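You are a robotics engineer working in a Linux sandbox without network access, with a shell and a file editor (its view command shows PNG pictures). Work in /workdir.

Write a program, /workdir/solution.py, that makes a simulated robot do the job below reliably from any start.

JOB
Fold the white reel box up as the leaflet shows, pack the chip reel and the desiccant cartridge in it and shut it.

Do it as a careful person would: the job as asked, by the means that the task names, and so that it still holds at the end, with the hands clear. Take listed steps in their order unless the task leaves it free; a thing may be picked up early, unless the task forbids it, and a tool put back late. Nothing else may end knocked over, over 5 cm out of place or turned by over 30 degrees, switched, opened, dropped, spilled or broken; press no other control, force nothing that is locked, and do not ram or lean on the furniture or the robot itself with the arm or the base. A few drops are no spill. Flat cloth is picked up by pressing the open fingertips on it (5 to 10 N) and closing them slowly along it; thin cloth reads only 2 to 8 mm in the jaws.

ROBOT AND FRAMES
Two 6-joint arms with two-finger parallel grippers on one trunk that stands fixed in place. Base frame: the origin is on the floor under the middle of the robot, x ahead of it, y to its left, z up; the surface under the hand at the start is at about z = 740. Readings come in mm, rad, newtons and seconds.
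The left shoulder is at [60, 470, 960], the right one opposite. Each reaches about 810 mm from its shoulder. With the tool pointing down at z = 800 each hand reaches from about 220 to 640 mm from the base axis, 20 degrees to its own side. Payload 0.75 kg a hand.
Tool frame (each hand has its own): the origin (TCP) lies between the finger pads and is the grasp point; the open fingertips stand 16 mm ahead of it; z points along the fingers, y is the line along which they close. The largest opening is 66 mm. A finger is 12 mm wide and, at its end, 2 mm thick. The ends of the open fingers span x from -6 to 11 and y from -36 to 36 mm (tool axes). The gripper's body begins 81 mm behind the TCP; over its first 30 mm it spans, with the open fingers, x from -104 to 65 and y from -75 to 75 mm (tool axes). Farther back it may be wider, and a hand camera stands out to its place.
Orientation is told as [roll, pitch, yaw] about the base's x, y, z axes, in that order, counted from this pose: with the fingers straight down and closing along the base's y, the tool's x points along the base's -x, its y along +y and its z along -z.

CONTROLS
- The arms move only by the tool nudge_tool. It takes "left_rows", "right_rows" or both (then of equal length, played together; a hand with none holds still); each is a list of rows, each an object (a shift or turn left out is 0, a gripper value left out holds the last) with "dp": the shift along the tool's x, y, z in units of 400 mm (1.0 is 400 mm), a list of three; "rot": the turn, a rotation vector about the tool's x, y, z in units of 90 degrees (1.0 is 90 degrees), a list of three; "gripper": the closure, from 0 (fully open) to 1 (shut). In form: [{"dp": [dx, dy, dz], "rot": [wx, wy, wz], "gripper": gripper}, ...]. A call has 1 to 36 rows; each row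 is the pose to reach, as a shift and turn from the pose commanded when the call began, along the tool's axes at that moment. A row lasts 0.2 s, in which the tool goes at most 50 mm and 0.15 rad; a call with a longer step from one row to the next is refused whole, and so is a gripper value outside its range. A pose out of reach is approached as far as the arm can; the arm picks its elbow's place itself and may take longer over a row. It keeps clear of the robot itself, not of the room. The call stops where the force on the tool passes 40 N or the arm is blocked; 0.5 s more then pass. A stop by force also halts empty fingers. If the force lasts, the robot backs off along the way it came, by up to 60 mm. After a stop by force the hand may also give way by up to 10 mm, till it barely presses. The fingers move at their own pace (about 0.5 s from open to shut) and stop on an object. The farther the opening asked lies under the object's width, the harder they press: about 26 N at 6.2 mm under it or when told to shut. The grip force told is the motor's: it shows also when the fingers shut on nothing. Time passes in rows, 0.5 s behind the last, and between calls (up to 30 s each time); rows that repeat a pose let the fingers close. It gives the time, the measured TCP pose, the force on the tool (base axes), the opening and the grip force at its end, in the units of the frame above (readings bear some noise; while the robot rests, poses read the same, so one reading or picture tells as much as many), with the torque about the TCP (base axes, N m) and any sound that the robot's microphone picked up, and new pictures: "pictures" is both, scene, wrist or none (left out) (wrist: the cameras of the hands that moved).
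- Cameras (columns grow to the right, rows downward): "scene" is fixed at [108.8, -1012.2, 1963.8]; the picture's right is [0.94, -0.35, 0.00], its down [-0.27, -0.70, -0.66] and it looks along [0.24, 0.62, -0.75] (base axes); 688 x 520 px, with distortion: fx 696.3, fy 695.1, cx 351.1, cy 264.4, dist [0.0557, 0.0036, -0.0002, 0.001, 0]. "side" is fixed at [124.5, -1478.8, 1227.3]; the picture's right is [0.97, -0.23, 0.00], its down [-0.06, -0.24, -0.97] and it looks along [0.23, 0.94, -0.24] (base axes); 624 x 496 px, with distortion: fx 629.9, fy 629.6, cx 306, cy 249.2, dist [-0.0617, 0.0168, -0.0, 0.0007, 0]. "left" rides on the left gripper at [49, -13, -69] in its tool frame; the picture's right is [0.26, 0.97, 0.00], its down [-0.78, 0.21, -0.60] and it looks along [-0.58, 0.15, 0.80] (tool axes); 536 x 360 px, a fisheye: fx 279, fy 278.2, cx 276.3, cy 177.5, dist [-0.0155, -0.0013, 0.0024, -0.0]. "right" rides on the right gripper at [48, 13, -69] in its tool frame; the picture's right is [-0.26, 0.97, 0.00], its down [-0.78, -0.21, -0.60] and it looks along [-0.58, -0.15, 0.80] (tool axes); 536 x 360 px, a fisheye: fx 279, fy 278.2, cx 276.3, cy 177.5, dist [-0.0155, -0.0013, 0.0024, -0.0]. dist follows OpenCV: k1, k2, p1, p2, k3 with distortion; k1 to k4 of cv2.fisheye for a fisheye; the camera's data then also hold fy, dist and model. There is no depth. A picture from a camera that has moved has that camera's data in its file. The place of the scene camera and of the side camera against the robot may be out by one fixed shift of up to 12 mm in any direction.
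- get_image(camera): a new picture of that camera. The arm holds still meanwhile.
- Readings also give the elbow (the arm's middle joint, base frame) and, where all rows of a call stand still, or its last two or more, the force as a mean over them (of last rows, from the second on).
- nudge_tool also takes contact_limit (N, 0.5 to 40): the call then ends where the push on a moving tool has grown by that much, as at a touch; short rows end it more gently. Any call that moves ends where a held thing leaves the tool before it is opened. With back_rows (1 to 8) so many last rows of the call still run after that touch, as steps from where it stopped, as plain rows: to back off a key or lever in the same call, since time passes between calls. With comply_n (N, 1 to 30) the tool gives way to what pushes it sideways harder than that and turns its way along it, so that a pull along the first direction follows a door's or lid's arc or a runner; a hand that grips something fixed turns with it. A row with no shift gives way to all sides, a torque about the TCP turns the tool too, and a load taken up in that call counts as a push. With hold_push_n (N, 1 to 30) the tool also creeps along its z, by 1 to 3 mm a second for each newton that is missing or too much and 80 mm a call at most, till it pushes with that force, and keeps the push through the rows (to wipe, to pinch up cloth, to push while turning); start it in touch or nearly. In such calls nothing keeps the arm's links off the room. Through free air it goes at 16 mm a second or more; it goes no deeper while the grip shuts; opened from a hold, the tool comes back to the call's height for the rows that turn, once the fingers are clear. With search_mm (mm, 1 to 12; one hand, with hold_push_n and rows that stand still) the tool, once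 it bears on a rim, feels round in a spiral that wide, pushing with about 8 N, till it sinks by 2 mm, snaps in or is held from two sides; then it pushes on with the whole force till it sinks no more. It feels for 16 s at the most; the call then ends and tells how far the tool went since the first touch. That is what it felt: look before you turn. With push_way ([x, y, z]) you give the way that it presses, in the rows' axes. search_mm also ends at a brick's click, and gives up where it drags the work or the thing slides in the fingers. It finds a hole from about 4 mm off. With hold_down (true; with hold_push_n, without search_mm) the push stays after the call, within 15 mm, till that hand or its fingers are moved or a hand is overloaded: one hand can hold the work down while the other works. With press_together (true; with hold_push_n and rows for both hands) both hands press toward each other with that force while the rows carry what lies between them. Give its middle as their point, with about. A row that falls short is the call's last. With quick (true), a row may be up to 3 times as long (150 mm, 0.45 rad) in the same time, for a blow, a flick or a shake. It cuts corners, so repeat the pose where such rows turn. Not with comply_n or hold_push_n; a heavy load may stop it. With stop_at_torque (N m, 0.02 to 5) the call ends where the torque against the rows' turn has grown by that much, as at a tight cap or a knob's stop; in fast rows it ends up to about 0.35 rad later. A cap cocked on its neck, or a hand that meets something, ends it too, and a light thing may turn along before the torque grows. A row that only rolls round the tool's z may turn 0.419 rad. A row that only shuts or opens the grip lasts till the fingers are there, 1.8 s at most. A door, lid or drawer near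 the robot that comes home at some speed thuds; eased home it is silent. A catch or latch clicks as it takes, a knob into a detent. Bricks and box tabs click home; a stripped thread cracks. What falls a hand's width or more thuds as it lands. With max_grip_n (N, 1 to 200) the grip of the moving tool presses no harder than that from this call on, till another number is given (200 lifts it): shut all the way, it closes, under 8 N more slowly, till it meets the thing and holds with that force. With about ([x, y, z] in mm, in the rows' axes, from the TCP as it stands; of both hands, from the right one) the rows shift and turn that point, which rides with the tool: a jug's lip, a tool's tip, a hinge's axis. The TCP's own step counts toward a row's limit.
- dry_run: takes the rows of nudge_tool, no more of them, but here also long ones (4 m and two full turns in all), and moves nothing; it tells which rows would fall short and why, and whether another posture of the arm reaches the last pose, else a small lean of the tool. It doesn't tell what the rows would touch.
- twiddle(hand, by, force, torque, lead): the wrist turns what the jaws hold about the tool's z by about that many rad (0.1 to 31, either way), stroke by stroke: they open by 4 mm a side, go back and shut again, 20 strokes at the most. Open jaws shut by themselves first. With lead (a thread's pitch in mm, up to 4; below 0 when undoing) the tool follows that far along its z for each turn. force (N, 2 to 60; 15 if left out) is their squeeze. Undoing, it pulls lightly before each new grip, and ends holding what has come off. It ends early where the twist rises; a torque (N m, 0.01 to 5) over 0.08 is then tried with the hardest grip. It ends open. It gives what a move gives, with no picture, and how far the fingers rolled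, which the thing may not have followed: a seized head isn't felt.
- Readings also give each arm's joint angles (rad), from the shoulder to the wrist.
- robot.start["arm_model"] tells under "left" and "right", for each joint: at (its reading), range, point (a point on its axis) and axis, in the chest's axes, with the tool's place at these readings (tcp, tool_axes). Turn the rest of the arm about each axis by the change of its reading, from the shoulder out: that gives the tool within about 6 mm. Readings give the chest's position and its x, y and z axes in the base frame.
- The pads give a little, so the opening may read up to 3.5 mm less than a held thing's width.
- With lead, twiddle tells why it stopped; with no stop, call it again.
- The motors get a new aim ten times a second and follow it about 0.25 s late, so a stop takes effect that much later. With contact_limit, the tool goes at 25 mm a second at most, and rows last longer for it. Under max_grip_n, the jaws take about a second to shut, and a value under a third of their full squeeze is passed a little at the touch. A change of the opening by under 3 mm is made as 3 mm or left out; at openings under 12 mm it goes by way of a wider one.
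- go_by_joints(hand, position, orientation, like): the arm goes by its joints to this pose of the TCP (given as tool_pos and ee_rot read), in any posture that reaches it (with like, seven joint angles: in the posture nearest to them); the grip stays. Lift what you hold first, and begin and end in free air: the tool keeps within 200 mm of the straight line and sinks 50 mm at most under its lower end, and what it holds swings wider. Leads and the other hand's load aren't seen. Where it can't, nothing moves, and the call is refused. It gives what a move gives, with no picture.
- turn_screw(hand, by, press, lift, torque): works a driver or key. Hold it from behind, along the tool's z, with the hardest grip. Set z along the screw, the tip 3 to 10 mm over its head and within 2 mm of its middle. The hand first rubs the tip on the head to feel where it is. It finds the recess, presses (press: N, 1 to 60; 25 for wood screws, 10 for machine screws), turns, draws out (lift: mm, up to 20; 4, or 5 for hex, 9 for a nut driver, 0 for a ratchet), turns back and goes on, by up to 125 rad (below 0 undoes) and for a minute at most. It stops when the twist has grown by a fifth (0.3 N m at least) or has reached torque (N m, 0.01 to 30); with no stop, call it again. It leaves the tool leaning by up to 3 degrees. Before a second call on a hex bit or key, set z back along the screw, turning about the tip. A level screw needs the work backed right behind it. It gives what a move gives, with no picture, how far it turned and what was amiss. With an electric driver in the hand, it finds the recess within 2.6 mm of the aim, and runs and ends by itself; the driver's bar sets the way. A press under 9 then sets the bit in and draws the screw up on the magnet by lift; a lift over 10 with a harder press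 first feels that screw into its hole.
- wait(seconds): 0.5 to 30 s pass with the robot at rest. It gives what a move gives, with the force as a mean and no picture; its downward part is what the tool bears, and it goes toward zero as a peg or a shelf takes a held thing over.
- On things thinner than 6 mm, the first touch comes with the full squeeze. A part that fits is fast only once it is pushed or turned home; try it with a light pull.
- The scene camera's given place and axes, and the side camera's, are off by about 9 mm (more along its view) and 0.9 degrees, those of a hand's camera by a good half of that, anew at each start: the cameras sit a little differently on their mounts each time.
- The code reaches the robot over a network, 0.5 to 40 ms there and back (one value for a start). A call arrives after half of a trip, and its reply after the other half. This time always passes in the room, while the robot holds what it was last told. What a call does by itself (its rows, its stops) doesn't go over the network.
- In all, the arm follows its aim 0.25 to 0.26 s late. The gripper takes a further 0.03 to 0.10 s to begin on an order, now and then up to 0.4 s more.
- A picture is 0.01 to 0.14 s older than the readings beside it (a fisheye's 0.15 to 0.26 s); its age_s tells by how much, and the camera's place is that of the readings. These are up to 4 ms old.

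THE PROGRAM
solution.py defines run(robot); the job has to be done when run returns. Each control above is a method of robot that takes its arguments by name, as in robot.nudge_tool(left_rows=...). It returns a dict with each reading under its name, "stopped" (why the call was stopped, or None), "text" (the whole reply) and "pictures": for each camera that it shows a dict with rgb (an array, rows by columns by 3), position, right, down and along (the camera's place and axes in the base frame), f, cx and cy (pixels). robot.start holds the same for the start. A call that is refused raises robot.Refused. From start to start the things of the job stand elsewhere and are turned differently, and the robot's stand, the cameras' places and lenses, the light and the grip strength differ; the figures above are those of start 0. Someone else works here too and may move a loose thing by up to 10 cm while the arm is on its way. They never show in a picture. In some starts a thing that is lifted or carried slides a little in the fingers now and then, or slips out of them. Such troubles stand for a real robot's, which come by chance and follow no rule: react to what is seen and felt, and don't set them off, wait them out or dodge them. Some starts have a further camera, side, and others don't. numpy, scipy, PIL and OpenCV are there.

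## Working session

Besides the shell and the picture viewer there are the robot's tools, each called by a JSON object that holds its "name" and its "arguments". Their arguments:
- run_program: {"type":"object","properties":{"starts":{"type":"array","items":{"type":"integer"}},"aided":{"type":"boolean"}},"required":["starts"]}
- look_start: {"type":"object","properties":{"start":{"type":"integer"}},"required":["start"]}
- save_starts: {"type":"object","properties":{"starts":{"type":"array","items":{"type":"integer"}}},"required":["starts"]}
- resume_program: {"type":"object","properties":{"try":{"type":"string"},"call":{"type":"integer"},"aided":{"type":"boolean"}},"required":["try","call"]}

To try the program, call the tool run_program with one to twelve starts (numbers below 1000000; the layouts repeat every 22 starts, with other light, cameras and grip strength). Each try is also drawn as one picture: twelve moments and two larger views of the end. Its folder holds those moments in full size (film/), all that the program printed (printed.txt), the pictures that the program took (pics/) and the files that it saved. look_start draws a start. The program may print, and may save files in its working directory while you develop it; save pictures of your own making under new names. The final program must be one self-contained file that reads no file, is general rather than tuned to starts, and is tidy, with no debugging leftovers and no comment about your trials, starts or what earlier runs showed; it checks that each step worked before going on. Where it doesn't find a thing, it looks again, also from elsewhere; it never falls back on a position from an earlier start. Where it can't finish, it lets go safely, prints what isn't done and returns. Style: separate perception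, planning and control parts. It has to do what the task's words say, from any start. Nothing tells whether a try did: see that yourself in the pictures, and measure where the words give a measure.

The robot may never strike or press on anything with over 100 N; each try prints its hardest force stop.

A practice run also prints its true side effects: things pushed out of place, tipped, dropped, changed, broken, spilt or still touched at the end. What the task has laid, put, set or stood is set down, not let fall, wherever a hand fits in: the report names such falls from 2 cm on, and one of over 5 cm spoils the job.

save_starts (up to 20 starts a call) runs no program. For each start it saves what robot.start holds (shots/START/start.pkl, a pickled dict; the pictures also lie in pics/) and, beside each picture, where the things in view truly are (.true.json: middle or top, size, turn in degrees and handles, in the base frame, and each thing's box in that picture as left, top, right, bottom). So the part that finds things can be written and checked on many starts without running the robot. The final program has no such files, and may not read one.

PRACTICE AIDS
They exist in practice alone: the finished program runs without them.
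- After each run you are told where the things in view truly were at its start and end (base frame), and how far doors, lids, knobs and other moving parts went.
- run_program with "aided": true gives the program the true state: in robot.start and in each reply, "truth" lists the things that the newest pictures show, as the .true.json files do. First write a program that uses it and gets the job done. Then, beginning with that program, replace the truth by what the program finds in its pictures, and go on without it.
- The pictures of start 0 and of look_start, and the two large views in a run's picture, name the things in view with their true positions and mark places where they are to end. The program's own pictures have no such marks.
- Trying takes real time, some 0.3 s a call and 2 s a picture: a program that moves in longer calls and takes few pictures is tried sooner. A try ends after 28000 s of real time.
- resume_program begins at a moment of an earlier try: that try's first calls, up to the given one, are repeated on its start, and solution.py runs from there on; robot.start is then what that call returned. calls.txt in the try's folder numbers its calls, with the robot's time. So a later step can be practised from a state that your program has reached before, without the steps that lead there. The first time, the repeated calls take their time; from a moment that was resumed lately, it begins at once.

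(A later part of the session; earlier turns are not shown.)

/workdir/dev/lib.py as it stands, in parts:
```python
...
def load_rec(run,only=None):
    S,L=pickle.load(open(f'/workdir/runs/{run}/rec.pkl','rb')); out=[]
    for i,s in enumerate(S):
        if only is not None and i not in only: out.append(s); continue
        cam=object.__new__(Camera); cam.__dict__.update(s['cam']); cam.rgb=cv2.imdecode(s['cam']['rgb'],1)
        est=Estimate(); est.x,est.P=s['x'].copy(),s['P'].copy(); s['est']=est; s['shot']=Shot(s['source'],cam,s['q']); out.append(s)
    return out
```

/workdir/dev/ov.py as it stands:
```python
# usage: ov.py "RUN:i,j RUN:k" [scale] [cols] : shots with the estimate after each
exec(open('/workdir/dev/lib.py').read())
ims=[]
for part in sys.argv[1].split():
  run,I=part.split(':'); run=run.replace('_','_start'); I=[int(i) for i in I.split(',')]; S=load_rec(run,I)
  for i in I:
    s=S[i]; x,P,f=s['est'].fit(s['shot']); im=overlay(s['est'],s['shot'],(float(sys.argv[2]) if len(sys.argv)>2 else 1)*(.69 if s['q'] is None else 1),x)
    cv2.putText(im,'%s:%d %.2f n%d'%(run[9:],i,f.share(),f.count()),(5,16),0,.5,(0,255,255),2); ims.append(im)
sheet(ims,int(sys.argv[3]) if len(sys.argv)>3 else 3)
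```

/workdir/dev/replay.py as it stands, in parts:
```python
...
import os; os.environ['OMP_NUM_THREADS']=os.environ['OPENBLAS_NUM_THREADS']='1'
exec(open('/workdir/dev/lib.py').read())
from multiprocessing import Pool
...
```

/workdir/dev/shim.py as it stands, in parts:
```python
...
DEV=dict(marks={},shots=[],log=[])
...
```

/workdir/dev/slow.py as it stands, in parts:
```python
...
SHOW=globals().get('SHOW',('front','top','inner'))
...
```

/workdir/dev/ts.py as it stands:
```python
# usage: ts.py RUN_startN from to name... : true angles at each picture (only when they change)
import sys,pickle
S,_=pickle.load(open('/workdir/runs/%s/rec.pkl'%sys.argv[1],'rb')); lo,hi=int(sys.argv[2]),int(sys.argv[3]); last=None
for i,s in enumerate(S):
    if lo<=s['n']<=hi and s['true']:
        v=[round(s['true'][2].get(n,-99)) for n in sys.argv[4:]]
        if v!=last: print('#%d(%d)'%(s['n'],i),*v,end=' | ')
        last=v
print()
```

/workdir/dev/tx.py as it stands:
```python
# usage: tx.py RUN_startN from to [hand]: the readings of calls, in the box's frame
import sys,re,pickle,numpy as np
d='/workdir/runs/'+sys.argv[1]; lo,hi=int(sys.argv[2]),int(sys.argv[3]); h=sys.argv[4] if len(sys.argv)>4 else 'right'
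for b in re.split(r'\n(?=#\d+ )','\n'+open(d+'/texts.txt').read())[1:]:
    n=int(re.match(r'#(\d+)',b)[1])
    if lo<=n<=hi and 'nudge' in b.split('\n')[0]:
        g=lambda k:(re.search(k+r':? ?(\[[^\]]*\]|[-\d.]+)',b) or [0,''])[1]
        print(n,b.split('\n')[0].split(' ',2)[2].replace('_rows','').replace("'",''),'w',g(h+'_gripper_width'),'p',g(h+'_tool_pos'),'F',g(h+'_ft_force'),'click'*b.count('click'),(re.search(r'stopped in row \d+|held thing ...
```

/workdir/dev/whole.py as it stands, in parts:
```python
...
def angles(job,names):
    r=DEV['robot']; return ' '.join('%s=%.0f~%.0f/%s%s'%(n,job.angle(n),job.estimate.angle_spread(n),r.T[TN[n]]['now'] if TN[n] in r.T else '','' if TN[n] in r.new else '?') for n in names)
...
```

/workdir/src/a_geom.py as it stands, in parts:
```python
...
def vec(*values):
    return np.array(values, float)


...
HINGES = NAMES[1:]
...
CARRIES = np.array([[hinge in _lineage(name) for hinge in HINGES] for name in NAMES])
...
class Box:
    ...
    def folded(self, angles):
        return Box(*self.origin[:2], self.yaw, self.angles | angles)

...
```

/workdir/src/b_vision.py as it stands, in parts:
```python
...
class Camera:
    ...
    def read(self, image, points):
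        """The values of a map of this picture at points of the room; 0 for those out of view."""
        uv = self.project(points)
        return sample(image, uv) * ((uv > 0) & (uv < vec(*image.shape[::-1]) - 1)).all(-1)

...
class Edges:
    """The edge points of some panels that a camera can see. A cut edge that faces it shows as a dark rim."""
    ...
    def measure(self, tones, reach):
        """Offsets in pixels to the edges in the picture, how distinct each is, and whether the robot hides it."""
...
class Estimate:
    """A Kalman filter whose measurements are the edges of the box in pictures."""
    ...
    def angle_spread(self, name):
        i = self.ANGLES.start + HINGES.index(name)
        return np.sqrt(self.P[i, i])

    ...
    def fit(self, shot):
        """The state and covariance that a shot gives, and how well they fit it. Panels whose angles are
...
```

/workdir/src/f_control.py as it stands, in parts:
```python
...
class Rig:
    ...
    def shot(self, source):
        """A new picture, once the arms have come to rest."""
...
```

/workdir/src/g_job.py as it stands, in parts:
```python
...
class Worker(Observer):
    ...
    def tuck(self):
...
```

```bash
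cd /workdir && python3 dev/tx.py 100_start18 67 84 left; python3 dev/tx.py 100_start18 67 84 right; python3 dev/tx.py 100_start21 57 72 left; python3 dev/tx.py 100_start21 57 72 right; head -8 runs/100_start18/log.txt; grep -A1 'drag' runs/100_start18/log.txt | grep -o '\[.*\]' | head -30 | tr '\n' ' ';  grep -A1 'drag' runs/100_start21/log.txt | grep -o '\[.*\]' | head -30 | tr '\n' ' '; grep -h -A1 drag runs/100_start[014567]/log.txt | cut -c1-100
```

```text
67 {left: 13} w 65.8 p [396.6, 373.2, 1077.8] F [1.3, 0.2, -3.5]  
68 {left: 15} w 0.0 p [379.1, 315.6, 789.8] F [1.1, -0.4, 3.4]  
69 {right: 16} w 0.0 p [379.1, 315.8, 789.1] F [1.3, -1.2, 3.5]  
70 {left: 4, right: 4} w 0.0 p [377.4, 316.8, 754.9] F [-2.9, 1.6, 10.9]  
71 {left: 5, right: 5, hold_push_n: 1} w 0.0 p [410.1, 321.6, 755.2] F [-6.8, 2.5, 2.5]  
72 {left: 5, right: 5, hold_push_n: 1} w 0.0 p [436.7, 323.9, 755.7] F [-7.7, 1.3, 2.7]  
73 {left: 5, right: 5, hold_push_n: 1} w 0.0 p [456.0, 322.6, 754.9] F [-14.0, 3.2, 8.7]  
74 {left: 5, right: 5, hold_push_n: 1} w 0.0 p [485.3, 326.1, 754.8] F [-12.2, 2.1, 4.7]  
75 {left: 1, right: 1} w 0.0 p [486.0, 329.5, 755.4] F [0.1, -1.2, 1.0]  
76 {left: 2, right: 2} w 0.0 p [486.4, 330.1, 791.6] F [0.8, -0.6, -5.6]  
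77 {left: 14} w 66.1 p [397.6, 372.9, 1079.9] F [7.6, -0.6, 1.5]  
79 {right: 16} w 66.1 p [396.9, 372.8, 1079.1] F [7.7, -0.5, 2.8]  
81 {right: 20} w 66.1 p [396.9, 372.9, 1079.1] F [8.1, -0.3, 2.4]  
84 {right: 20} w 66.1 p [396.9, 372.9, 1079.1] F [7.8, -0.5, 2.1]  
67 {left: 13} w 66.1 p [395.0, -376.8, 1075.8] F [8.1, 2.1, 2.2]  
68 {left: 15} w 66.1 p [395.0, -376.8, 1075.7] F [9.1, 0.7, 1.6]  
69 {right: 16} w 0.0 p [317.1, -269.6, 788.0] F [2.5, 1.3, 3.9]  
70 {left: 4, right: 4} w 0.0 p [317.1, -269.9, 754.4] F [-0.9, -1.1, 12.5]  
71 {left: 5, right: 5, hold_push_n: 1} w 0.0 p [330.4, -264.8, 754.6] F [-6.6, -5.3, 3.6]  
72 {left: 5, right: 5, hold_push_n: 1} w 0.0 p [338.4, -260.0, 755.1] F [-7.0, -4.8, 4.6]  
73 {left: 5, right: 5, hold_push_n: 1} w 0.0 p [345.4, -256.0, 754.6] F [-8.6, -6.4, 6.3]  
74 {left: 5, right: 5, hold_push_n: 1} w 0.0 p [354.7, -251.5, 754.6] F [-12.6, -7.3, 8.9]  
75 {left: 1, right: 1} w 0.0 p [355.8, -254.4, 755.9] F [7.9, 5.2, -5.8]  
76 {left: 2, right: 2} w 0.0 p [353.7, -255.7, 790.2] F [3.1, 3.0, -5.9]  
77 {left: 14} w 0.0 p [353.5, -255.8, 790.5] F [2.4, 2.5, -5.7]  
79 {right: 16} w 66.1 p [395.3, -373.2, 1078.8] F [9.5, 0.9, 2.5]  
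81 {right: 20} w 66.1 p [421.7, -62.9, 910.2] F [-6.9, -8.2, -0.1]  
84 {right: 20} w 66.1 p [394.5, -375.8, 1075.0] F [8.9, 1.5, 2.0]  
57 {right: 21} w 66.0 p [390.4, 368.5, 1081.2] F [0.0, -0.8, -5.2]  
58 {left: 10} w 0.0 p [543.5, 428.6, 796.2] F [-10.5, -0.6, 1.7]  
59 {right: 12} w 0.0 p [544.7, 428.7, 795.9] F [-10.9, -0.2, 2.9]  
60 {left: 4, right: 4} w 0.0 p [543.9, 429.0, 760.4] F [-4.6, -0.5, 7.3]  
61 {left: 4, right: 4, hold_push_n: 1} w 0.0 p [529.3, 430.4, 760.6] F [12.5, 0.7, -2.9]  
62 {left: 4, right: 4, hold_push_n: 1} w 0.0 p [514.3, 431.1, 760.4] F [11.2, 1.1, -0.3]  
63 {left: 4, right: 4, hold_push_n: 1} w 0.0 p [499.3, 430.7, 760.3] F [13.0, 1.7, 0.9]  
64 {left: 4, right: 4, hold_push_n: 1} w 0.0 p [483.5, 428.7, 760.4] F [13.0, 2.7, 1.5]  
65 {left: 1, right: 1} w 0.0 p [483.4, 429.1, 760.2] F [-7.8, 0.2, 7.0]  
66 {left: 2, right: 2} w 0.0 p [482.1, 428.6, 789.6] F [5.1, -0.4, -5.3]  
67 {left: 9} w 66.0 p [391.7, 368.6, 1072.7] F [2.4, 1.1, -2.0]  
69 {right: 12} w 66.0 p [390.2, 368.2, 1080.3] F [0.8, 0.0, -5.1]  
71 {left: 27} w 66.0 p [423.5, 46.5, 911.6] F [-9.2, 9.4, -1.2]  
57 {right: 21} w 66.0 p [387.7, -378.2, 1071.8] F [8.0, 1.3, 3.0]  
58 {left: 10} w 66.0 p [387.0, -377.9, 1071.6] F [9.2, 0.9, 2.4]  
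59 {right: 12} w 0.0 p [285.7, -109.7, 791.1] F [-0.5, -1.4, 3.3]  
60 {left: 4, right: 4} w 0.0 p [286.6, -109.3, 757.0] F [1.4, -1.0, 8.8]  
61 {left: 4, right: 4, hold_push_n: 1} w 0.0 p [290.3, -115.1, 756.8] F [-3.6, 5.2, 3.1]  
62 {left: 4, right: 4, hold_push_n: 1} w 0.0 p [298.7, -122.3, 757.0] F [-11.9, -2.0, 10.6]  
63 {left: 4, right: 4, hold_push_n: 1} w 0.0 p [321.8, -139.4, 757.0] F [-10.3, -2.0, 5.3]  
64 {left: 4, right: 4, hold_push_n: 1} w 0.0 p [331.6, -145.8, 757.1] F [-12.3, -3.6, 9.4]  
65 {left: 1, right: 1} w 0.0 p [341.7, -157.6, 757.3] F [6.8, 7.3, -5.9]  
66 {left: 2, right: 2} w 0.0 p [341.6, -160.0, 790.8] F [0.0, 0.0, -6.1]  
67 {left: 9} w 0.0 p [341.7, -160.4, 790.9] F [-0.6, -0.4, -6.3]  
69 {right: 12} w 66.0 p [387.8, -376.2, 1071.8] F [7.6, 1.2, 1.6]  
71 {left: 27} w 66.0 p [387.6, -378.1, 1071.2] F [8.5, 1.2, 2.0]  
bearings E(-7,3,0.2) [375 -74 y16 ] edge [208.   0.] l9:0.86 l10:0.91 l11:0.98 l12:0.83 r13:0.76 r14:0.96 r15:0.77 r16:0.89
   reel [ 488.1 -398.2  152.4] [496.0, -401.0, 835.0] -27.0
   cartridge [455.6 388.3   3.7] [462.0, 386.0, 748.0] -176.0
   leaflet [712.6  43.8   8.3] [720.0, 43.0, 873.0] -82.0
#58 t118 take cartridge fit(-0,-0,0 q0.80)
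#63 t129 lay left cartridge
   =>  E(-1,-9,0.1)[394 -61 y20 ] r18:X l19:0.76
#67 t139 drag  to 428 -60 9
[394 -61 y20 ] [394 -60 y20 ] [394 -59 y20 ] [394 -57 y20 ] [394 -57 y20 ] [394 -56 y20 ] [394 -56 y20 ] [393 -54 y20 ] [395 10 y17 ] [393 14 y17 ] [393 14 y17 ] [393 14 y16 ] [392 13 y16 ] [391 15 y16 ] [424 41 y9 ] [424 41 y9 ] [424 41 y9 ] #86 t173 drag  to 428 40 9
#86 t173 roll side+ r22:0.97 r23:0.95 {0.48 r a40f-1s-12 E(-1,1,-0.1)}
--
#65 t122 drag  to 392 -35 -19
#65 t122 roll side+ l19:0.97 l20:0.96 {0.21 l a85f1s0 E(-2,-4,-0.5)}
--
#65 t128 drag  to 410 -35 -5
#65 t128 roll side- r19:0.93 r20:0.94 {0.16 r a-85f1s12 E(0,-0,-0.7)} <STOP stopped in row 5 (left h
--
#65 t122 drag  to 442 -37 -3
#65 t122 roll side+ r27:0.94 r28:0.94 {0.72 r a85f-1s0 E(-1,2,-0.3)}
--
#128 t250 drag  to 410 -10 -12
#128 t250 fold side+ 149 18 r31:0.77 r32:0.86 {0.70 r a-85f1s24l8 E(-1,1,-0.5)}
--
#58 t99 drag  to 428 -35 -12
#58 t99 roll side+ l18:0.97 l19:0.96 {0.67 l a0f1s0 E(1,1,0.0)}
```

```bash
cd /workdir && python3 dev/tx.py 100_start21 404 420 right; echo; python3 dev/tx.py 100_start5 363 380 right; echo; python3 dev/tx.py 100_start6 342 360 right; grep -h tuck runs/100_start*/log.txt | cut -c1-150; python3 dev/ts.py 100_start5 300 420 side- side+ 'front ear-' 'front ear+' front top inner;  python3 dev/ts.py 100_start21 300 430 side- side+ 'front ear-' 'front ear+' front top inner
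```

```text
404 {right: 26} w 66.0 p [387.8, -376.9, 1069.8] F [8.1, 1.7, 2.1]  
405 {left: 14} w 66.0 p [387.5, -376.7, 1069.6] F [8.9, 1.5, 1.9]  
406 {right: 14} w 66.0 p [369.7, -214.2, 854.1] F [1.2, 0.4, 3.4]  
409 {left: 4} w 66.0 p [369.5, -214.2, 853.4] F [2.0, 0.5, 3.0]  
410 {left: 3} w 66.0 p [369.5, -214.2, 853.4] F [1.4, -0.2, 3.3]  
413 {right: 2} w 39.8 p [367.0, -216.4, 853.4] F [6.6, 4.4, -4.4]  
414 {right: 36} w 40.7 p [388.0, -128.8, 798.8] F [-8.4, -6.5, 24.4]  
415 {right: 3} w 28.8 p [390.1, -119.9, 798.7] F [4.3, 5.4, -1.1]  stopped in row 3
416 {left: 10} w 29.0 p [390.0, -119.9, 798.9] F [4.0, 4.2, -1.7]  
417 {right: 10} w 53.9 p [386.9, -144.0, 862.8] F [6.1, 6.4, -4.5]  
418 {left: 13} w 53.9 p [386.9, -144.5, 862.9] F [7.0, 5.7, -5.7]  
420 {right: 14} w 66.0 p [382.3, -380.2, 1075.9] F [1.0, 0.4, -5.0]  

363 {left: 25} w 65.9 p [388.9, -373.7, 1071.7] F [8.7, 1.3, 4.0]  
364 {left: 14} w 65.9 p [388.9, -373.8, 1071.8] F [8.2, 0.6, 2.5]  
365 {right: 13} w 65.9 p [390.7, -211.9, 853.5] F [1.8, 1.0, 3.8]  
368 {left: 4} w 65.9 p [390.9, -211.9, 853.5] F [2.4, 0.8, 4.2]  
369 {left: 3} w 65.9 p [390.9, -211.9, 853.5] F [3.2, -0.4, 3.7]  
372 {right: 2} w 40.0 p [389.8, -214.2, 853.0] F [6.7, 5.1, -4.0]  
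373 {right: 36} w 41.8 p [405.5, -127.9, 793.3] F [-3.0, -1.4, 17.9]  
374 {right: 3} w 30.1 p [408.2, -115.5, 791.7] F [-4.7, -4.8, 14.4]  
375 {right: 16} w 24.7 p [414.4, -107.1, 764.8] F [7.9, 8.0, -6.2]  
376 {left: 4} w 24.5 p [414.0, -107.0, 765.0] F [7.7, 7.8, -5.1]  
377 {left: 14} w 24.5 p [414.0, -107.2, 765.0] F [6.5, 7.3, -4.7]  
378 {right: 17} w 8.5 p [414.9, -115.0, 765.9] F [8.8, 9.8, -2.1]  
379 {right: 10} w 30.4 p [413.9, -106.7, 844.6] F [0.5, -0.9, -5.4]  
380 {right: 14} w 65.5 p [390.3, -374.8, 1072.5] F [9.0, 1.7, 1.9]  

342 {right: 26} w 65.7 p [384.8, -376.0, 1072.3] F [8.5, 1.4, 2.6]  
343 {left: 20} w 65.7 p [384.1, -376.0, 1071.7] F [8.2, 0.8, 3.4]  
344 {right: 13} w 65.7 p [384.6, -213.1, 853.9] F [1.1, -0.6, 3.8]  
347 {left: 4} w 65.7 p [384.4, -213.4, 852.1] F [-2.3, -0.7, 1.3]  
348 {left: 3} w 65.7 p [384.4, -213.4, 852.1] F [-2.5, -1.8, 2.3]  
351 {right: 2} w 39.6 p [379.5, -215.7, 853.3] F [8.2, 4.3, -3.6]  
352 {right: 36} w 40.6 p [397.7, -131.5, 792.5] F [-3.2, -2.1, 16.9]  
353 {right: 3} w 29.4 p [399.4, -120.1, 789.1] F [-7.3, -7.9, 11.8]  
354 {right: 16} w 23.8 p [408.1, -116.0, 763.8] F [10.8, 10.0, -5.2]  
355 {left: 4} w 23.4 p [406.6, -114.6, 763.9] F [9.3, 9.7, -5.9]  
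356 {left: 20} w 23.4 p [406.6, -114.6, 763.9] F [9.4, 8.3, -5.2]  
357 {right: 17} w 8.2 p [405.5, -120.4, 762.5] F [9.9, 9.5, -4.7] clickclick 
358 {right: 10} w 30.4 p [406.2, -109.1, 844.7] F [0.3, 0.0, -6.1]  
359 {right: 18} w 66.0 p [385.0, -377.7, 1071.4] F [9.1, 0.5, 3.1]  
360 {right: 19} w 66.0 p [380.7, -173.4, 995.4] F [-5.4, -5.4, -1.6]  
#399 t967 tuck  r66:0.86 r67:0.93 {0.31 r f1s12 E(-3,-0,-0.2)}
#424 t1032 tuck  r70:0.86 r71:0.84 {0.34 r f1s12 E(-0,1,0.2)} <click> <click>
#352 t837 tuck  r59:0.74 r60:0.73 {0.34 r f1s0 E(-1,-5,-0.8)} <click> <click>
#404 t986 tuck  r62:0.81 r63:0.85 {0.24 r f-1s0 E(5,3,0.5)} <STOP stopped in row 3 (right hand): the force on the to> !!stopped in row 3 (right hand):
#438 t1059 tuck  r67:0.83 r68:0.80 {0.23 r f-1s0 E(3,3,-0.1)} <STOP stopped in row 4 (right hand): the force on the to> !!stopped in row 4 (right hand
#473 t1141 tuck  r72:0.84 r73:0.82 {0.23 r f-1s0 E(4,3,0.1)} <STOP stopped in row 3 (right hand): the force on the to> !!stopped in row 3 (right hand)
#511 t1227 tuck  r78:0.75 r79:0.68 {0.23 r f-1s0 E(3,1,0.2)} <STOP stopped in row 3 (right hand): the force on the to> !!stopped in row 3 (right hand)
#565 t1351 tuck  r86:0.78 r87:0.73 {0.30 r f-1s0 E(4,4,0.0)} <STOP stopped in row 3 (right hand): the force on the to> !!stopped in row 3 (right hand)
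#321 t781 tuck  r54:0.77 r55:0.70 {0.33 r f1s0 E(1,-1,-0.1)} <click> <click>
#363 t852 tuck  r63:0.67 r64:0.65 {0.38 r f1s0 E(0,-3,-0.4)}
#342 t810 tuck  r56:0.84 r57:0.90 {0.42 r f1s0 E(4,4,0.0)} <click> <click>
#347 t819 tuck  r58:0.86 r59:0.85 {0.50 r f1s0 E(7,3,-0.2)} <click> <click>
#300(51) 84 82 88 87 0 0 0 | #318(54) 89 82 87 86 10 0 0 | #345(59) 89 84 88 87 48 30 2 | #367(63) 89 89 88 87 47 30 2 | #383(65) 90 90 90 90 90 70 108 | 
#303(46) 83 89 -6 77 0 0 0 | #318(48) 83 86 -6 89 0 0 0 | #341(51) 81 86 88 89 0 0 0 | #359(54) 85 86 88 89 10 0 0 | #377(57) 85 86 88 91 48 30 2 | #395(60) 85 92 88 91 48 30 2 | #408(62) 85 92 88 91 48 30 1 | #412(63) 85 92 88 91 47 30 1 | #424(64) 85 91 88 91 51 47 5 | 
```

```bash
cd /workdir && for r in runs/085_* runs/091_* runs/100_*; do python3 dev/lg.py $(basename $r) 0 300 | grep -E 'fold side. 1' | sed "s/^#[0-9]* fold //" | tr '\n' ' ' ; echo $(basename $r); done
```

```text
side+ 148 18 {0.58 l a85f-1s-24l8} => 91/89? side- 148 18 {0.47 r a-85f-1s12l14} => 83/81? side- 150 18 {0.34 r a-40f-1s0l14} => 94/92? 085_start0
side+ 148 18 {0.99 r a-85f-1s0l14} => 95/94 side- 148 18 {0.48 l a85f1s-12l14} => 84/82? => {1.00 l a0f1s0} 085_start1
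side+ 148 18 {0.87 l a85f-1s-24l14} => 90/89? side- 148 18 {0.21 r a-85f1s0l14} => 88/87? 085_start12
085_start13
085_start18
side+ 148 18 {0.61 l a0f-1s-24l14} => 87/87 side- 148 18 {0.51 r a-85f-1s12l14} => 88/87? 085_start2
side+ 148 18 {1.00 l a85f-1s-24l8} => 92/91? side- 148 18 {0.23 r a-85f-1s0l8} => 86/87? 085_start21
side+ 148 18 {0.68 l a40f-1s-24l14} => 88/88 side- 148 18 {0.56 r a-85f1s0l8} => 87/85? 085_start4
side+ 149 18 {0.56 r a-85f1s24l8} => 85/86? side+ 150 18 {1.00 r a-85f1s24l14} => 87/87? side- 149 18 {0.24 l a85f1s0l8} => 89/89? 091_start0
side+ 149 18 {1.00 r a-85f1s12l14} => 95/94 side- 149 18 {0.46 l a85f1s-12l14} => 88/87? 091_start1
091_start18
side+ 149 18 {0.82 l a85f-1s-24l8} => 94/93? side- 149 18 {0.23 r a-85f-1s0l14} => 88/89? 091_start21
091_start4
side+ 149 18 {0.83 r a-85f1s24l8} => 92/92? side- 149 18 {0.45 l a85f1s0l14} => 90/87? 091_start5
side+ 149 18 {0.83 r a-85f1s24l8} => 93/94? side- 149 18 {0.42 l a85f1s0l14} => 97/83? E(-4,2,-0) => {1.00 l a0f1s0 E(-3,1,-0)} 091_start6
side+ 149 18 {0.53 r a0f1s24l8} => 95/94 side- 149 18 {0.51 l a85f-1s0l8} => 86/83? E(-4,0,-0) 091_start7
side+ 149 18 {0.58 l a85f-1s-24l8} => 87/87? side- 149 18 {0.30 r a-85f-1s0l14} => 91/90? 100_start0
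side+ 149 18 {1.00 r a-85f1s12l14} => 89/87 side- 149 18 {0.48 l a85f1s0l14} => 87/86? 100_start1
100_start18
side+ 149 18 {0.81 l a85f-1s-24l8} => 94/93? side- 149 18 {0.46 l a85f1s-12l14} => 86/84? 100_start21
side- 149 18 {0.28 l a85f1s12l8} => 91/91? side+ 149 18 {0.53 r a-85f1s24l14} => 94/94? 100_start4
side+ 149 18 {0.70 r a-85f1s24l8} => 87/88? side- 149 18 {0.44 l a85f1s-12l14} => 91/90? 100_start5
side+ 149 18 {0.67 r a-85f1s24l8} => 90/90? side- 149 18 {0.57 l a85f1s-12l14} => 97/83? E(-5,1,-0) => {1.00 l a0f1s0 E(-4,0,-0)} 100_start6
side+ 149 18 {0.48 r a0f1s24l14} => 92/91 side- 149 18 {0.58 l a85f1s-12l14} => 86/84? E(-3,1,-0) 100_start7
```

```bash
cd /workdir && for s in 6 21 7; do grep -A3 'fold side- 149' runs/100_start$s/log.txt | cut -c1-140; done; cat dev/lib.py | head -60
```

```text
#137 t290 fold side- 149 18 l27:0.97 l28:0.97 {0.57 l a85f1s-12l14 E(1,2,0.4)}
   => side-=97~2/83.0? E(-5,3,-0.4)[444 -32 y-11 ] OFF front ear+ -15/-25 OFF front ear- -15/-1 l29:0.75
   =>  E(-1,2,-0.0)[413 -12 y-12 ] OFF front ear+ -15/-25 l30:0.74 {1.00 l a0f1s0 E(-4,2,-0.3)} l31:0.91
#158 t356 carry  to 410 -10 -12
#186 t410 fold side- 149 18 l34:0.97 l35:0.97 {0.46 l a85f1s-12l14 E(1,3,0.1)}
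   => side-=86~1/84.8? E(0,4,0.0)[416 -16 y-12 ] OFF back ear- -14/-6 OFF front ear- -14/-6 l36:0.95
#225 t540 turn_ear back ear+ 147 l37:0.90 l38:0.96 {0.67 l h315l20f-1 E(2,2,0.3)} <held thing>
   => back ear+=88~1/87.8? E(2,3,0.2)[418 -17 y-13 ] l39:0.91
#149 t323 fold side- 149 18 l32:0.97 l33:0.97 {0.58 l a85f1s-12l14 E(1,4,-0.2)}
   => side-=86~1/84.8? E(-1,4,-0.3)[433 -18 y-10 ] OFF front ear- -14/-6 l34:0.96
#179 t422 turn_ear back ear+ 147 l35:0.89 l36:0.90 {0.53 l h315l20f-1 E(0,2,0.2)} <held thing>
   => back ear+=87~1/87.5? E(1,3,-0.3)[434 -19 y-10 ] l37:0.94
import pickle,json,time,sys,glob,os
for f in sorted(glob.glob('/workdir/src/[a-y]_*.py')): exec(compile(open(f).read(),f,'exec'))
np.set_printoptions(precision=1,suppress=True,linewidth=200)
def load_start(s):
    d=pickle.load(open(f'/workdir/shots/{s}/start.pkl','rb')); T={}
    for c in d['pictures']:
        for t in json.load(open(f'/workdir/shots/{s}/pics/000_{c}.true.json'))['things']: T[t['name']]=t
    return d,T
def overlay(est,shot,scale=1.5,x=None):
    cam,_=est.camera(shot,x); e=Edges(est.box(x),cam); off,found,cov=e.measure(shot.tones,3); found=found>.13; im=cv2.resize(cam.rgb[...,::-1],None,fx=scale,fy=scale)
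    for p,o,f,c in zip(e.uv,off,found,cov): cv2.circle(im,tuple(int(v) for v in (p+.5)*scale),1+int(scale>1.6),(128,128,128) if c else (0,200,0) if f and abs(o)<1.5 else (0,0,255) if f else (255,0,255),-1)
    return im
def sheet(ims,cols,name='a'):
    H=max(i.shape[0] for i in ims); W=max(i.shape[1] for i in ims); S=np.zeros((H*-(-len(ims)//cols),W*cols,3),np.uint8)
    for k,i in enumerate(ims): S[k//cols*H:k//cols*H+i.shape[0],k%cols*W:k%cols*W+i.shape[1]]=i
    cv2.imwrite(f'/workdir/v/{name}.png',S)
def load_rec(run,only=None):
    S,L=pickle.load(open(f'/workdir/runs/{run}/rec.pkl','rb')); out=[]
    for i,s in enumerate(S):
        if only is not None and i not in only: out.append(s); continue
        cam=object.__new__(Camera); cam.__dict__.update(s['cam']); cam.rgb=cv2.imdecode(s['cam']['rgb'],1)
        est=Estimate(); est.x,est.P=s['x'].copy(),s['P'].copy(); s['est']=est; s['shot']=Shot(s['source'],cam,s['q']); out.append(s)
    return out
```

```bash
cd /workdir && python3 dev/ov.py "100_6:29 100_21:36" 1.3 2
```

```text
(no output)
```

View /workdir/v/a.png

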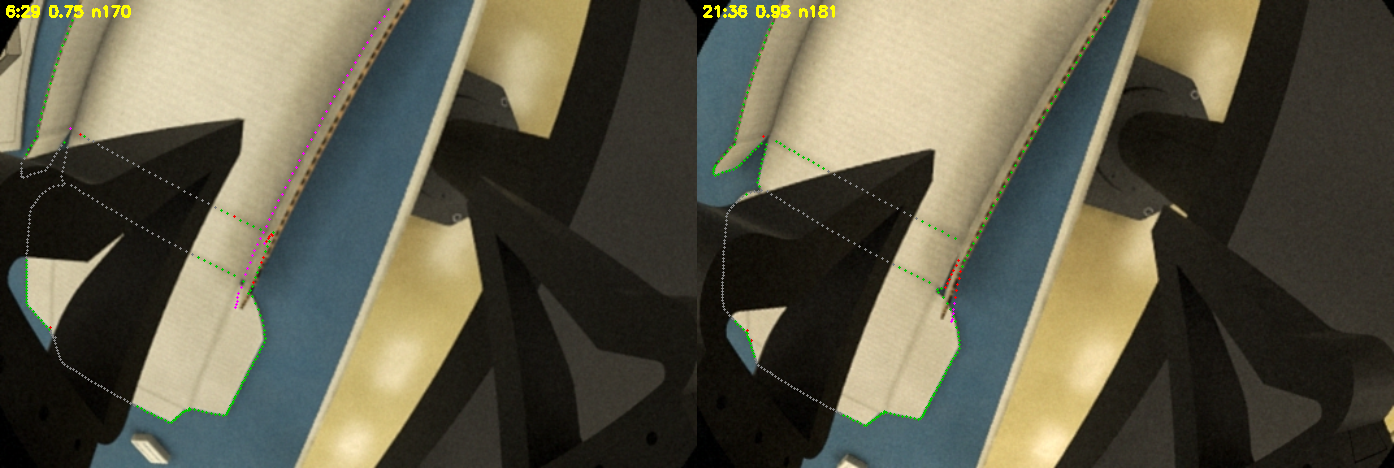

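```bash
cd /workdir && sed -n '/^class Tones/,/^class Estimate/p' src/b_vision.py
```

```text
class Tones:
    """What the pixels of a picture look like. In the maps card, mat and reel, 1 is yes, -1 no, and 0 too dark to tell."""

    def __init__(self, rgb):
        rgb = blur(rgb, .7)
        least, most = rgb.min(2), rgb.max(2)
        gloom, bright = .07 * np.percentile(least, 97), np.percentile(most, 90)
        self.pale, self.blue = np.log(least + gloom), np.log(rgb[..., 2] + gloom)
        over_red, over_green = (np.log((rgb[..., 2] + 4) / (rgb[..., i] + 4)) for i in (0, 1))
        bluish, deep_blue = np.clip((over_red - .11) / .12, -1, 1), np.clip((over_green - .21) / .06, -1, 1)
        self.warm = -over_red
        dark = (most < .3 * bright) & (over_red < .03)
        self.robot = cv2.dilate(cv2.morphologyEx(dark.astype(np.uint8), cv2.MORPH_OPEN, np.ones((7, 7))),
                                np.ones((7, 7))).astype(np.float32)
        lit = np.clip(np.where(bluish > 0, (most - 25) / 15, (most / bright - .28) / .12), 0, 1).astype(np.float32)
        self.card = lit * np.minimum(-bluish, np.clip((over_green + .38) / .06, -1, 1))
        self.mat, self.reel = lit * np.minimum(bluish, -deep_blue), lit * np.minimum(bluish, deep_blue)

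    def hide(self, camera, centres, radii):
        """Blank out what lies behind some balls."""
        depths = (centres - camera.p) @ camera.R[2]
        for at, radius in zip(camera.project(centres).astype(int), radii * camera.f[0] / depths):
            for image, value in ((self.robot, 1), (self.card, 0), (self.mat, 0), (self.reel, 0)):
                cv2.circle(image, at.tolist(), max(int(radius), 0), value, -1)


# ======================================================================================================
# Perception: the edges of the box
# ======================================================================================================

CUT, BEND, SCORE, RIM = range(4)


def _edge_table():
    """Rows of u, v, outward normal, panel and kind: cut edges, bends at creases, and dark lines on the card."""
    rows = []

    def add(a, b, name, kind, spacing):
        a, b = vec(*a), vec(*b)
        length = np.linalg.norm(b - a)
        if length < 6:
            return
        count, normal = int(length / spacing), vec(b[1] - a[1], a[0] - b[0]) / length
        kin = [PANELS[k][3] for k in NAMES if name == PANELS[k][0] or k == PANELS[name][0]]
        for point in a + np.outer((np.arange(count) + .5) / count, b - a):
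            joined = kind == CUT and any(inside(outline, point + .5 * normal) for outline in kin)
            rows.append((*point, *normal, NAMES.index(name), BEND if joined else kind))

    for name, (_, _, _, outline) in PANELS.items():
        for a, b in zip(outline, outline[1:] + outline[:1]):
            add(a, b, name, CUT, 5)
    scores = [((-100, WALL_V), (100, WALL_V), 'base'), ((-34, -WALL_V), (34, -WALL_V), 'base'),
              ((-96, LID_V), (96, LID_V), 'back'), ((-94, FLAP_V), (94, FLAP_V), 'lid')]
    for s in (1, -1):
        scores += [((s * SIDE_U, -100), (s * SIDE_U, 100), 'base'), ((s * 44, -105.7), (s * 74, -105.7), 'base'),
                   ((s * WING_U, 176), (s * WING_U, 362), 'lid')]
    for a, b, name in scores:
        add(a, b, name, SCORE, 6)
    return np.array(rows)


EDGE_TABLE = _edge_table()


def card_in_the_way(box, eye, points, own):
    """For each line of sight: whether another panel lies before the point, and whether one lies on it at all."""
    before, anywhere = np.zeros(len(points), bool), np.zeros(len(points), bool)
    for k, name in enumerate(NAMES):
        R, t = box.frames[name]
        start = (eye - t) @ R
        sight = (points - t) @ R - start
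        share = (CARD * (start[2] > CARD / 2) - start[2]) / np.where(abs(sight[:, 2]) < 1e-6, 1e-6, sight[:, 2])
        hit = (share > 0) & (own != k) & inside(PANELS[name][3], start[:2] + sight[:, :2] * share[:, None])
        anywhere |= hit
        before |= hit & ((1 - share) * np.linalg.norm(sight, axis=1) > 2)
    return before, anywhere


class Edges:
    """The edge points of some panels that a camera can see. A cut edge that faces it shows as a dark rim."""

    def __init__(self, box, camera, panels=np.ones(len(NAMES), bool)):
        table = EDGE_TABLE[panels[EDGE_TABLE[:, 4].astype(int)]]
        panel, kind = table[:, 4].astype(int), table[:, 5].astype(int)
        flat, normal = np.c_[table[:, :2], np.full(len(table), CARD / 2)], np.c_[table[:, 2:4], np.zeros(len(table))]
        points = box.place(flat, panel)
        outwards, faces = (box.place(flat + way, panel) - points for way in (normal, EZ))
        tangents, sight = np.cross(faces, outwards), camera.p - points
        scale = camera.f[0] / np.linalg.norm(sight, axis=1)
        rim, face = unit(np.c_[(sight * outwards).sum(1), (sight * faces).sum(1)]).T
        across = np.sign(face + 1e-9)[:, None] * (face[:, None] * outwards - rim[:, None] * faces)
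        kind = np.where((kind == CUT) & (rim > .6) & (CARD * scale * rim > 1) & (points[:, 2] > TABLE + 12), RIM, kind)
        points = points + faces * (np.sign(face) * (kind != RIM) * CARD / 2)[:, None]
        hidden = card_in_the_way(box, camera.p, points, panel)[0]
        backed = card_in_the_way(box, camera.p, points + across * (2 + 2 / scale)[:, None], panel)[1]
        by_bend = np.zeros(len(table), bool)
        for axis, centre in (box.hinges[name] for name in HINGES if abs(box.angles[name]) > 12):
            by_bend |= ((points - centre) ** 2).sum(1) - ((points - centre) @ axis) ** 2 < 81
        usable = np.select([kind == SCORE, kind == RIM], [~by_bend & (scale * face > .45), True],
                           (abs(face) > .12) & (~backed | (kind == CUT) & (CARD * scale * rim > .8)))
        keep = usable & ~hidden & camera.sees(points)
        self.panel, self.kind, self.backed, self.points, self.tangents = (part[keep] for part in (panel, kind, backed, points, tangents))
        self.uv, self.normals = image_normals(camera, self.points, self.tangents, across[keep])
        self.gradient = np.einsum('ni,nij->nj', self.normals, camera.gradient(self.points))
        self.scale = np.linalg.norm(self.gradient, axis=1)
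        self.width = self.scale * np.choose(kind, [CARD * rim.clip(0), CARD / 2 * rim.clip(0), 3 * face, CARD / 2 * rim])[keep]

    def measure(self, tones, reach):
        """Offsets in pixels to the edges in the picture, how distinct each is, and whether the robot hides it."""
        steps = np.arange(-reach, reach + .1, .5)
        line = self.uv[:, None] + self.normals[:, None] * steps[:, None]
        along = (self.normals @ [[0, 1], [-1, 0]] * self.scale[:, None])[:, None]

        def tone(image, *offsets):
            return np.mean([sample(image, line + (self.normals * np.reshape(offset, (-1, 1)))[:, None] + along * t)
                            for offset in offsets for t in (-2.2, 0, 2.2)], 0)

        width, kind = self.width, self.kind[:, None]
        middle, left, right = tone(tones.blue, -.4 * width, .4 * width), tone(tones.blue, -width - 1.3), tone(tones.blue, width + 1.3)
        darker, bluer = tone(tones.pale, -1) - tone(tones.pale, 1), tone(tones.warm, width - .7) - tone(tones.warm, width + 1.3)
        before_other = (tone(tones.card, -2) > -.3) & (tone(tones.warm, width + 3) > 0)
        outline = np.maximum(bluer - .1, .7 * np.hypot(darker, bluer.clip(max=0)) * before_other) * ~self.backed[:, None]
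        response = np.where(kind == SCORE, 5 * ((left + right) / 2 - middle) * (abs(left - right) < .1) * (reach <= 7),
                            np.maximum(np.where(kind == RIM, np.minimum(left, right) - middle, darker), outline))
        response[sample(tones.robot, line) > .1] = 0
        offsets, strength = peaks(response, steps)
        covered = sample(tones.robot, self.uv) > .1
        return offsets, strength * ~covered, covered


# ======================================================================================================
# Perception: one estimate of the arms' errors, the scene camera's error, and the state of the box
# ======================================================================================================

@dataclass
class Shot:
    """A picture; from a hand it has its camera in tool axes, and the joint readings."""
    source: str
    camera: Camera
    q: np.ndarray = None

    def __post_init__(self):
        self.tones = Tones(self.camera.rgb)


@dataclass
class Fit:
    """How well the model of the box lies on a picture."""
    matched: np.ndarray

    def share(self):
        return self.count() / (len(self.matched) + 2)

    def count(self):
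        return int(self.matched.sum())


class Estimate:
```

```bash
cd /workdir && cat > /tmp/d.py <<'E'
exec(open('/workdir/dev/lib.py').read())
S=load_rec('100_start6',[29]); s=S[29]; est=s['est']; shot=s['shot']
print({n:(round(est.box().angles[n]),round(est.angle_spread(n),1)) for n in HINGES if est.angle_spread(n)>2})
old=Estimate._scan
def sc(self,shot,x,name):
    r=old(self,shot,x,name); print(name,r,x[28:31]*vec(1,1,57.3),s['true'][0],np.degrees(s['true'][1]))
    if name=='side-':
        box,camera=self.box(x),self.camera(shot,x)[0]
        for a in range(76,104,2):
            e=Edges(box.folded({name:a}),camera,CARRIES[:,HINGES.index(name)]); _,st,cov=e.measure(shot.tones,1.5); print(a,len(st),np.bincount(e.kind,minlength=4),(st>.13).sum(),round(st.mean(),2))
    return r
Estimate._scan=sc
x,P,f=est.fit(shot); print(est.box(x).angles['side-'])
E
python3 /tmp/d.py; cat dev/replay.py
```

```text
{'side+': (88, np.float64(2.5)), 'side-': (91, np.float64(10.1)), 'back ear-': (-14, np.float64(10.1)), 'front ear+': (-15, np.float64(10.3)), 'front ear-': (-15, np.float64(10.1))}
side- 99.66437737576497 [438.  -29.  -11.4] [444. -32. 740.] -11.0
76 64 [10  3  0 51] 1 0.01
78 64 [10  4  0 50] 1 0.01
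80 58 [ 3  5  0 50] 2 0.01
82 56 [ 0  6  0 50] 4 0.02
84 51 [ 0  1  0 50] 3 0.03
86 49 [ 0  0  0 49] 16 0.13
88 49 [ 0  0  0 49] 39 0.3
90 56 [ 7  0  0 49] 44 0.27
92 55 [ 6  0  0 49] 6 0.03
94 64 [16  0  0 48] 10 0.05
96 69 [17  4  0 48] 16 0.08
98 67 [16  3  0 48] 14 0.09
100 107 [16 43  0 48] 53 0.21
102 105 [15 43  0 47] 53 0.19
back ear- -5.73897208466264 [438.  -29.  -11.4] [444. -32. 740.] -11.0
front ear+ None [438.  -29.  -11.4] [444. -32. 740.] -11.0
front ear- None [438.  -29.  -11.4] [444. -32. 740.] -11.0
97.24262346486248
# usage: replay.py RUN... : refit each hand shot from its recorded prior
import os; os.environ['OMP_NUM_THREADS']=os.environ['OPENBLAS_NUM_THREADS']='1'
exec(open('/workdir/dev/lib.py').read())
from multiprocessing import Pool
def one(run):
    run=run.replace('_','_start'); used={int(m) for m in re.findall(r'[lr](\d+):',open(f'/workdir/runs/{run}/log.txt').read())}; S=load_rec(run,used); R=[]
    for i in sorted(used):
        s=S[i]; est=s['est']; o,yaw,A=s['true']
        for n in HINGES:
            if 'ear' in n and A[n]>88: est.expect_angle(n,90,1)
        x,P,f=est.fit(s['shot']); b=est.box(x); R.append((i,f.share(),f.count(),*(b.origin-o)[:2],np.degrees(wrap(b.yaw-yaw))))
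    R=np.array(R); R[:,3:]-=np.median(R[:,3:],0); bad=(R[:,1]<.6)|(R[:,2]<25)|(abs(R[:,3:])>[3,3,1.5]).any(1)
    return '%s n%d share %.2f sd %s\n  '%(run,len(R),R[:,1].mean(),R[~bad,3:].std(0).round(2))+' '.join('%d:%.2f/%d(%.0f,%.0f,%.0f)'%tuple(r) for r in R[bad])
if __name__=='__main__':
    for o in Pool(2).imap(one,sys.argv[1:]): print(o)
```

```bash
cd /workdir && for s in 7 6 1 0; do python3 dev/ts.py 100_start$s 150 430 side- side+ top; grep -E "fold side. 97|tuck" runs/100_start$s/log.txt | cut -c1-30 | tr '\n' ' '; echo; done; python3 dev/ts.py 100_start21 150 600 side- side+ top
```

```text
#152(30) 7 90 0 | #178(34) 85 90 0 | #201(37) 85 88 0 | #233(40) 84 88 0 | #256(43) 84 87 0 | #280(46) 83 87 0 | #298(49) 85 87 0 | #316(52) 85 86 30 | #338(56) 85 92 30 | #367(60) 89 91 80 | #377(62) 89 91 89 | #404(67) 91 91 89 | 
#321 t754 fold side+ 97 r54:0. #334 t786 fold side- 97 l56:0. #347 t819 tuck  r58:0.86 r59:0 
#157(29) 83 90 0 | #189(34) 83 87 0 | #215(37) 82 87 0 | #241(40) 82 84 0 | #288(46) 83 84 0 | #315(51) 83 84 27 | #333(54) 83 91 27 | #362(58) 89 91 80 | #372(60) 89 91 89 | #390(63) 92 91 89 | #399(65) 90 91 89 | 
#316 t743 fold side+ 97 r52:0. #329 t776 fold side- 97 l54:0. #342 t810 tuck  r56:0.84 r57:0 
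#151(29) 10 88 0 | #173(32) 86 87 0 | #193(35) 86 84 0 | #219(38) 82 84 0 | #242(41) 82 82 0 | #283(47) 87 82 0 | #301(50) 86 84 30 | #323(54) 86 88 30 | #327(55) 86 86 30 | #338(56) 87 86 30 | #356(59) 87 88 30 | #372(61) 90 90 80 | #382(63) 90 90 89 | #391(65) 89 90 89 | #409(68) 91 90 89 | 
#306 t729 fold side+ 97 r52:0. #319 t761 fold side- 97 l54:0. #339 t804 fold side+ 97 r57:0. #352 t837 tuck  r59:0.74 r60:0 
#152(29) 0 8 0 | #167(30) 0 88 0 | #185(33) 7 88 0 | #211(37) 91 88 0 | #237(40) 91 86 0 | #260(43) 86 86 0 | #286(46) 86 82 0 | #306(49) 85 82 0 | #326(52) 84 82 0 | #335(54) 90 82 0 | #380(62) 89 84 29 | #403(66) 89 88 29 | #419(68) 90 88 55 | 
#386 t935 fold side+ 97 r64:0. #399 t967 tuck  r66:0.86 r67:0 #424 t1032 tuck  r70:0.86 r71: 
#153(25) 1 8 0 | #167(26) 1 94 0 | #176(28) 0 94 0 | #185(29) 8 90 0 | #224(36) 85 90 0 | #247(39) 85 89 0 | #273(42) 83 89 0 | #318(48) 83 86 0 | #341(51) 81 86 0 | #359(54) 85 86 0 | #377(57) 85 86 30 | #395(60) 85 92 30 | #424(64) 85 91 47 | #459(69) 85 92 50 | #493(74) 85 92 51 | #532(80) 85 92 52 | 
```

```bash
cd /workdir && cat > dev/t1.py <<'E'
SLOW=('tuck_path',); SHOW=('front','top','inner','side-','side+','front ear-','front ear+')
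def trial(robot,job):
    DEV['job']=job; job.tuck()
E
dev/mk "free whole slow t1" 100_start21 404
```

```text
call 404
```

{"name": "resume_program", "arguments": {"try": "100_start21", "call": 404, "aided": true}}

```text
start 21: the program ran to its end; ended at 1010 s after 22 calls; force stops 1, the hardest at 40 N; side effects: ship box is still touched; ship box inner is still touched; picture: runs/102_start21/film.png
truly, at the start (base frame, mm): white reel box middle [413.0, 59.0, 741.0], turned -3.0 degrees; chip reel middle [475.0, -314.0, 835.0], turned 34.0 degrees; white reel box inside top [413.0, 61.0, 743.0], turned -3.0 degrees; desiccant cartridge middle [449.0, 547.0, 748.0], turned 65.0 degrees; white reel box lid middle [427.0, 328.0, 741.0], turned to 0.0 degrees (shut 90.0, open 0.0); white reel box back wall middle [420.0, 196.0, 741.0], turned to -0.0 degrees (shut 90.0, open 0.0); white reel box left lid wing middle [305.0, 338.0, 741.0], turned to 0.0 degrees (shut 90.0, open 0.0); white reel box right lid wing middle [550.0, 325.0, 741.0], turned to 0.0 degrees (shut 90.0, open 0.0); white reel box left back ear middle [288.0, 203.0, 741.0], turned to 0.0 degrees (shut 90.0, open 0.0); white reel box right back ear middle [552.0, 189.0, 741.0], turned to 0.0 degrees (shut 90.0, open 0.0); white reel box lid flap middle [434.0, 456.0, 741.0], turned to 0.0 degrees (shut 90.0, open 0.0); white reel box left side middle [281.0, 66.0, 741.0], turned to 0.0 degrees (shut 90.0, open 0.0); white reel box right side middle [545.0, 52.0, 741.0], turned to 0.0 degrees (shut 90.0, open 0.0); box leaflet middle [778.0, 120.0, 873.0], turned -81.0 degrees; white reel box front wall middle [405.0, -78.0, 741.0], turned to -0.0 degrees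 (shut 90.0, open 0.0)
truly, at the end (base frame, mm): white reel box middle [417.0, -14.0, 741.0], turned -14.0 degrees; chip reel middle [475.0, -314.0, 835.0], turned 34.0 degrees; white reel box inside top [417.0, -13.0, 743.0], turned -14.0 degrees; desiccant cartridge middle [449.0, 547.0, 748.0], turned 65.0 degrees; white reel box wall top middle [392.0, -119.0, 793.0], turned to 86.5 degrees (shut 90.0, open 0.0); white reel box inner wall middle [398.0, -92.0, 790.0], turned to 9.6 degrees (shut 90.0, open 0.0); white reel box front wall middle [391.0, -123.0, 767.0], turned to 89.9 degrees (shut 90.0, open 0.0); white reel box right front ear middle [466.0, -137.0, 766.0], turned to 91.3 degrees (shut 90.0, open 0.0); white reel box left front ear middle [316.0, -101.0, 768.0], turned to 91.4 degrees (shut 90.0, open 0.0); white reel box back wall middle [449.0, 119.0, 742.0], turned to 0.0 degrees (shut 90.0, open 0.0); white reel box right back ear middle [518.0, 74.0, 766.0], turned to 87.1 degrees (shut 90.0, open 0.0); white reel box left back ear middle [367.0, 112.0, 768.0], turned to 84.2 degrees (shut 90.0, open 0.0); white reel box right side middle [520.0, -39.0, 767.0], turned to 91.4 degrees (shut 90.0, open 0.0); white reel box left side middle [313.0, 11.0, 767.0], turned to 89.0 degrees (shut 90.0, open 0.0); reel holder middle [473.0, -315.0, 761.0], turned -56.0 degrees; white reel box lid middle [480.0, 247.0, 742.0], turned to -0.0 degrees (shut 90.0, open 0.0)
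truly, parts that move: white reel box lid turns from 90 (shut) to 0 (open) degrees: 0 at the start, -0.3 to 0.7 on the way, -0 at the end; white reel box back wall turns from 90 (shut) to 0 (open) degrees: -0 at the start, -3.6 to 9.8 on the way, 0 at the end; white reel box left lid wing turns from 90 (shut) to 0 (open) degrees: 0 at the start, 0 to 1.4 on the way, 1.2 at the end; white reel box right lid wing turns from 90 (shut) to 0 (open) degrees: 0 at the start, 0 to 3.1 on the way, 1.2 at the end; white reel box left back ear turns from 90 (shut) to 0 (open) degrees: 0 at the start, -17.3 to 143.4 on the way, 84.2 at the end; white reel box right back ear turns from 90 (shut) to 0 (open) degrees: 0 at the start, -63.8 to 148.3 on the way, 87.1 at the end; white reel box lid flap turns from 90 (shut) to 0 (open) degrees: 0 at the start, 0 to 0.1 on the way, 0.1 at the end; white reel box left side turns from 90 (shut) to 0 (open) degrees: 0 at the start, 0 to 142.3 on the way, 89 at the end
move_both:1915 < move:1901 < <lambda>:2641 < tuck:2333 < <lambda>:2641 < trial:2726 <run_path>.Stopped: stopped in row 3 (right hand): the force on the tool passed its limit at 40 N (the readings are from after the stop); the commanded pose is now the measured one
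```

```bash
cd /workdir && dev/pk 40; dev/mk "free whole slow t1" 100_start5 363
```

```text
0 47 30 1 85 92 88 91 at [-185 71] lag [-1 1 -0] w40 F [2 1 3] [-2 0 22] c0
1 55 30 1 85 92 88 91 at [-148 71] lag [-0 0 -0] w40 F [-6 -5 2] [-2 -0 21] c0
2 78 33 1 85 92 88 91 at [-118 75] lag [-1 -0 0] w40 F [-7 -6 2] [-2 -0 22] c0
3 90 52 5 85 92 94 91 at [-98 66] lag [-1 -1 0] w40 F [-4 -4 8] [-2 -0 21] c0
4 88 77 10 87 92 94 91 at [-95 57] lag [-0 1 1] w41 F [1 -2 12] [-2 -0 22] c0
5 88 79 16 87 92 94 91 at [-96 55] lag [-1 3 -5] w41 F [-8 -7 24] [-1 -1 20] c0
call 363
```

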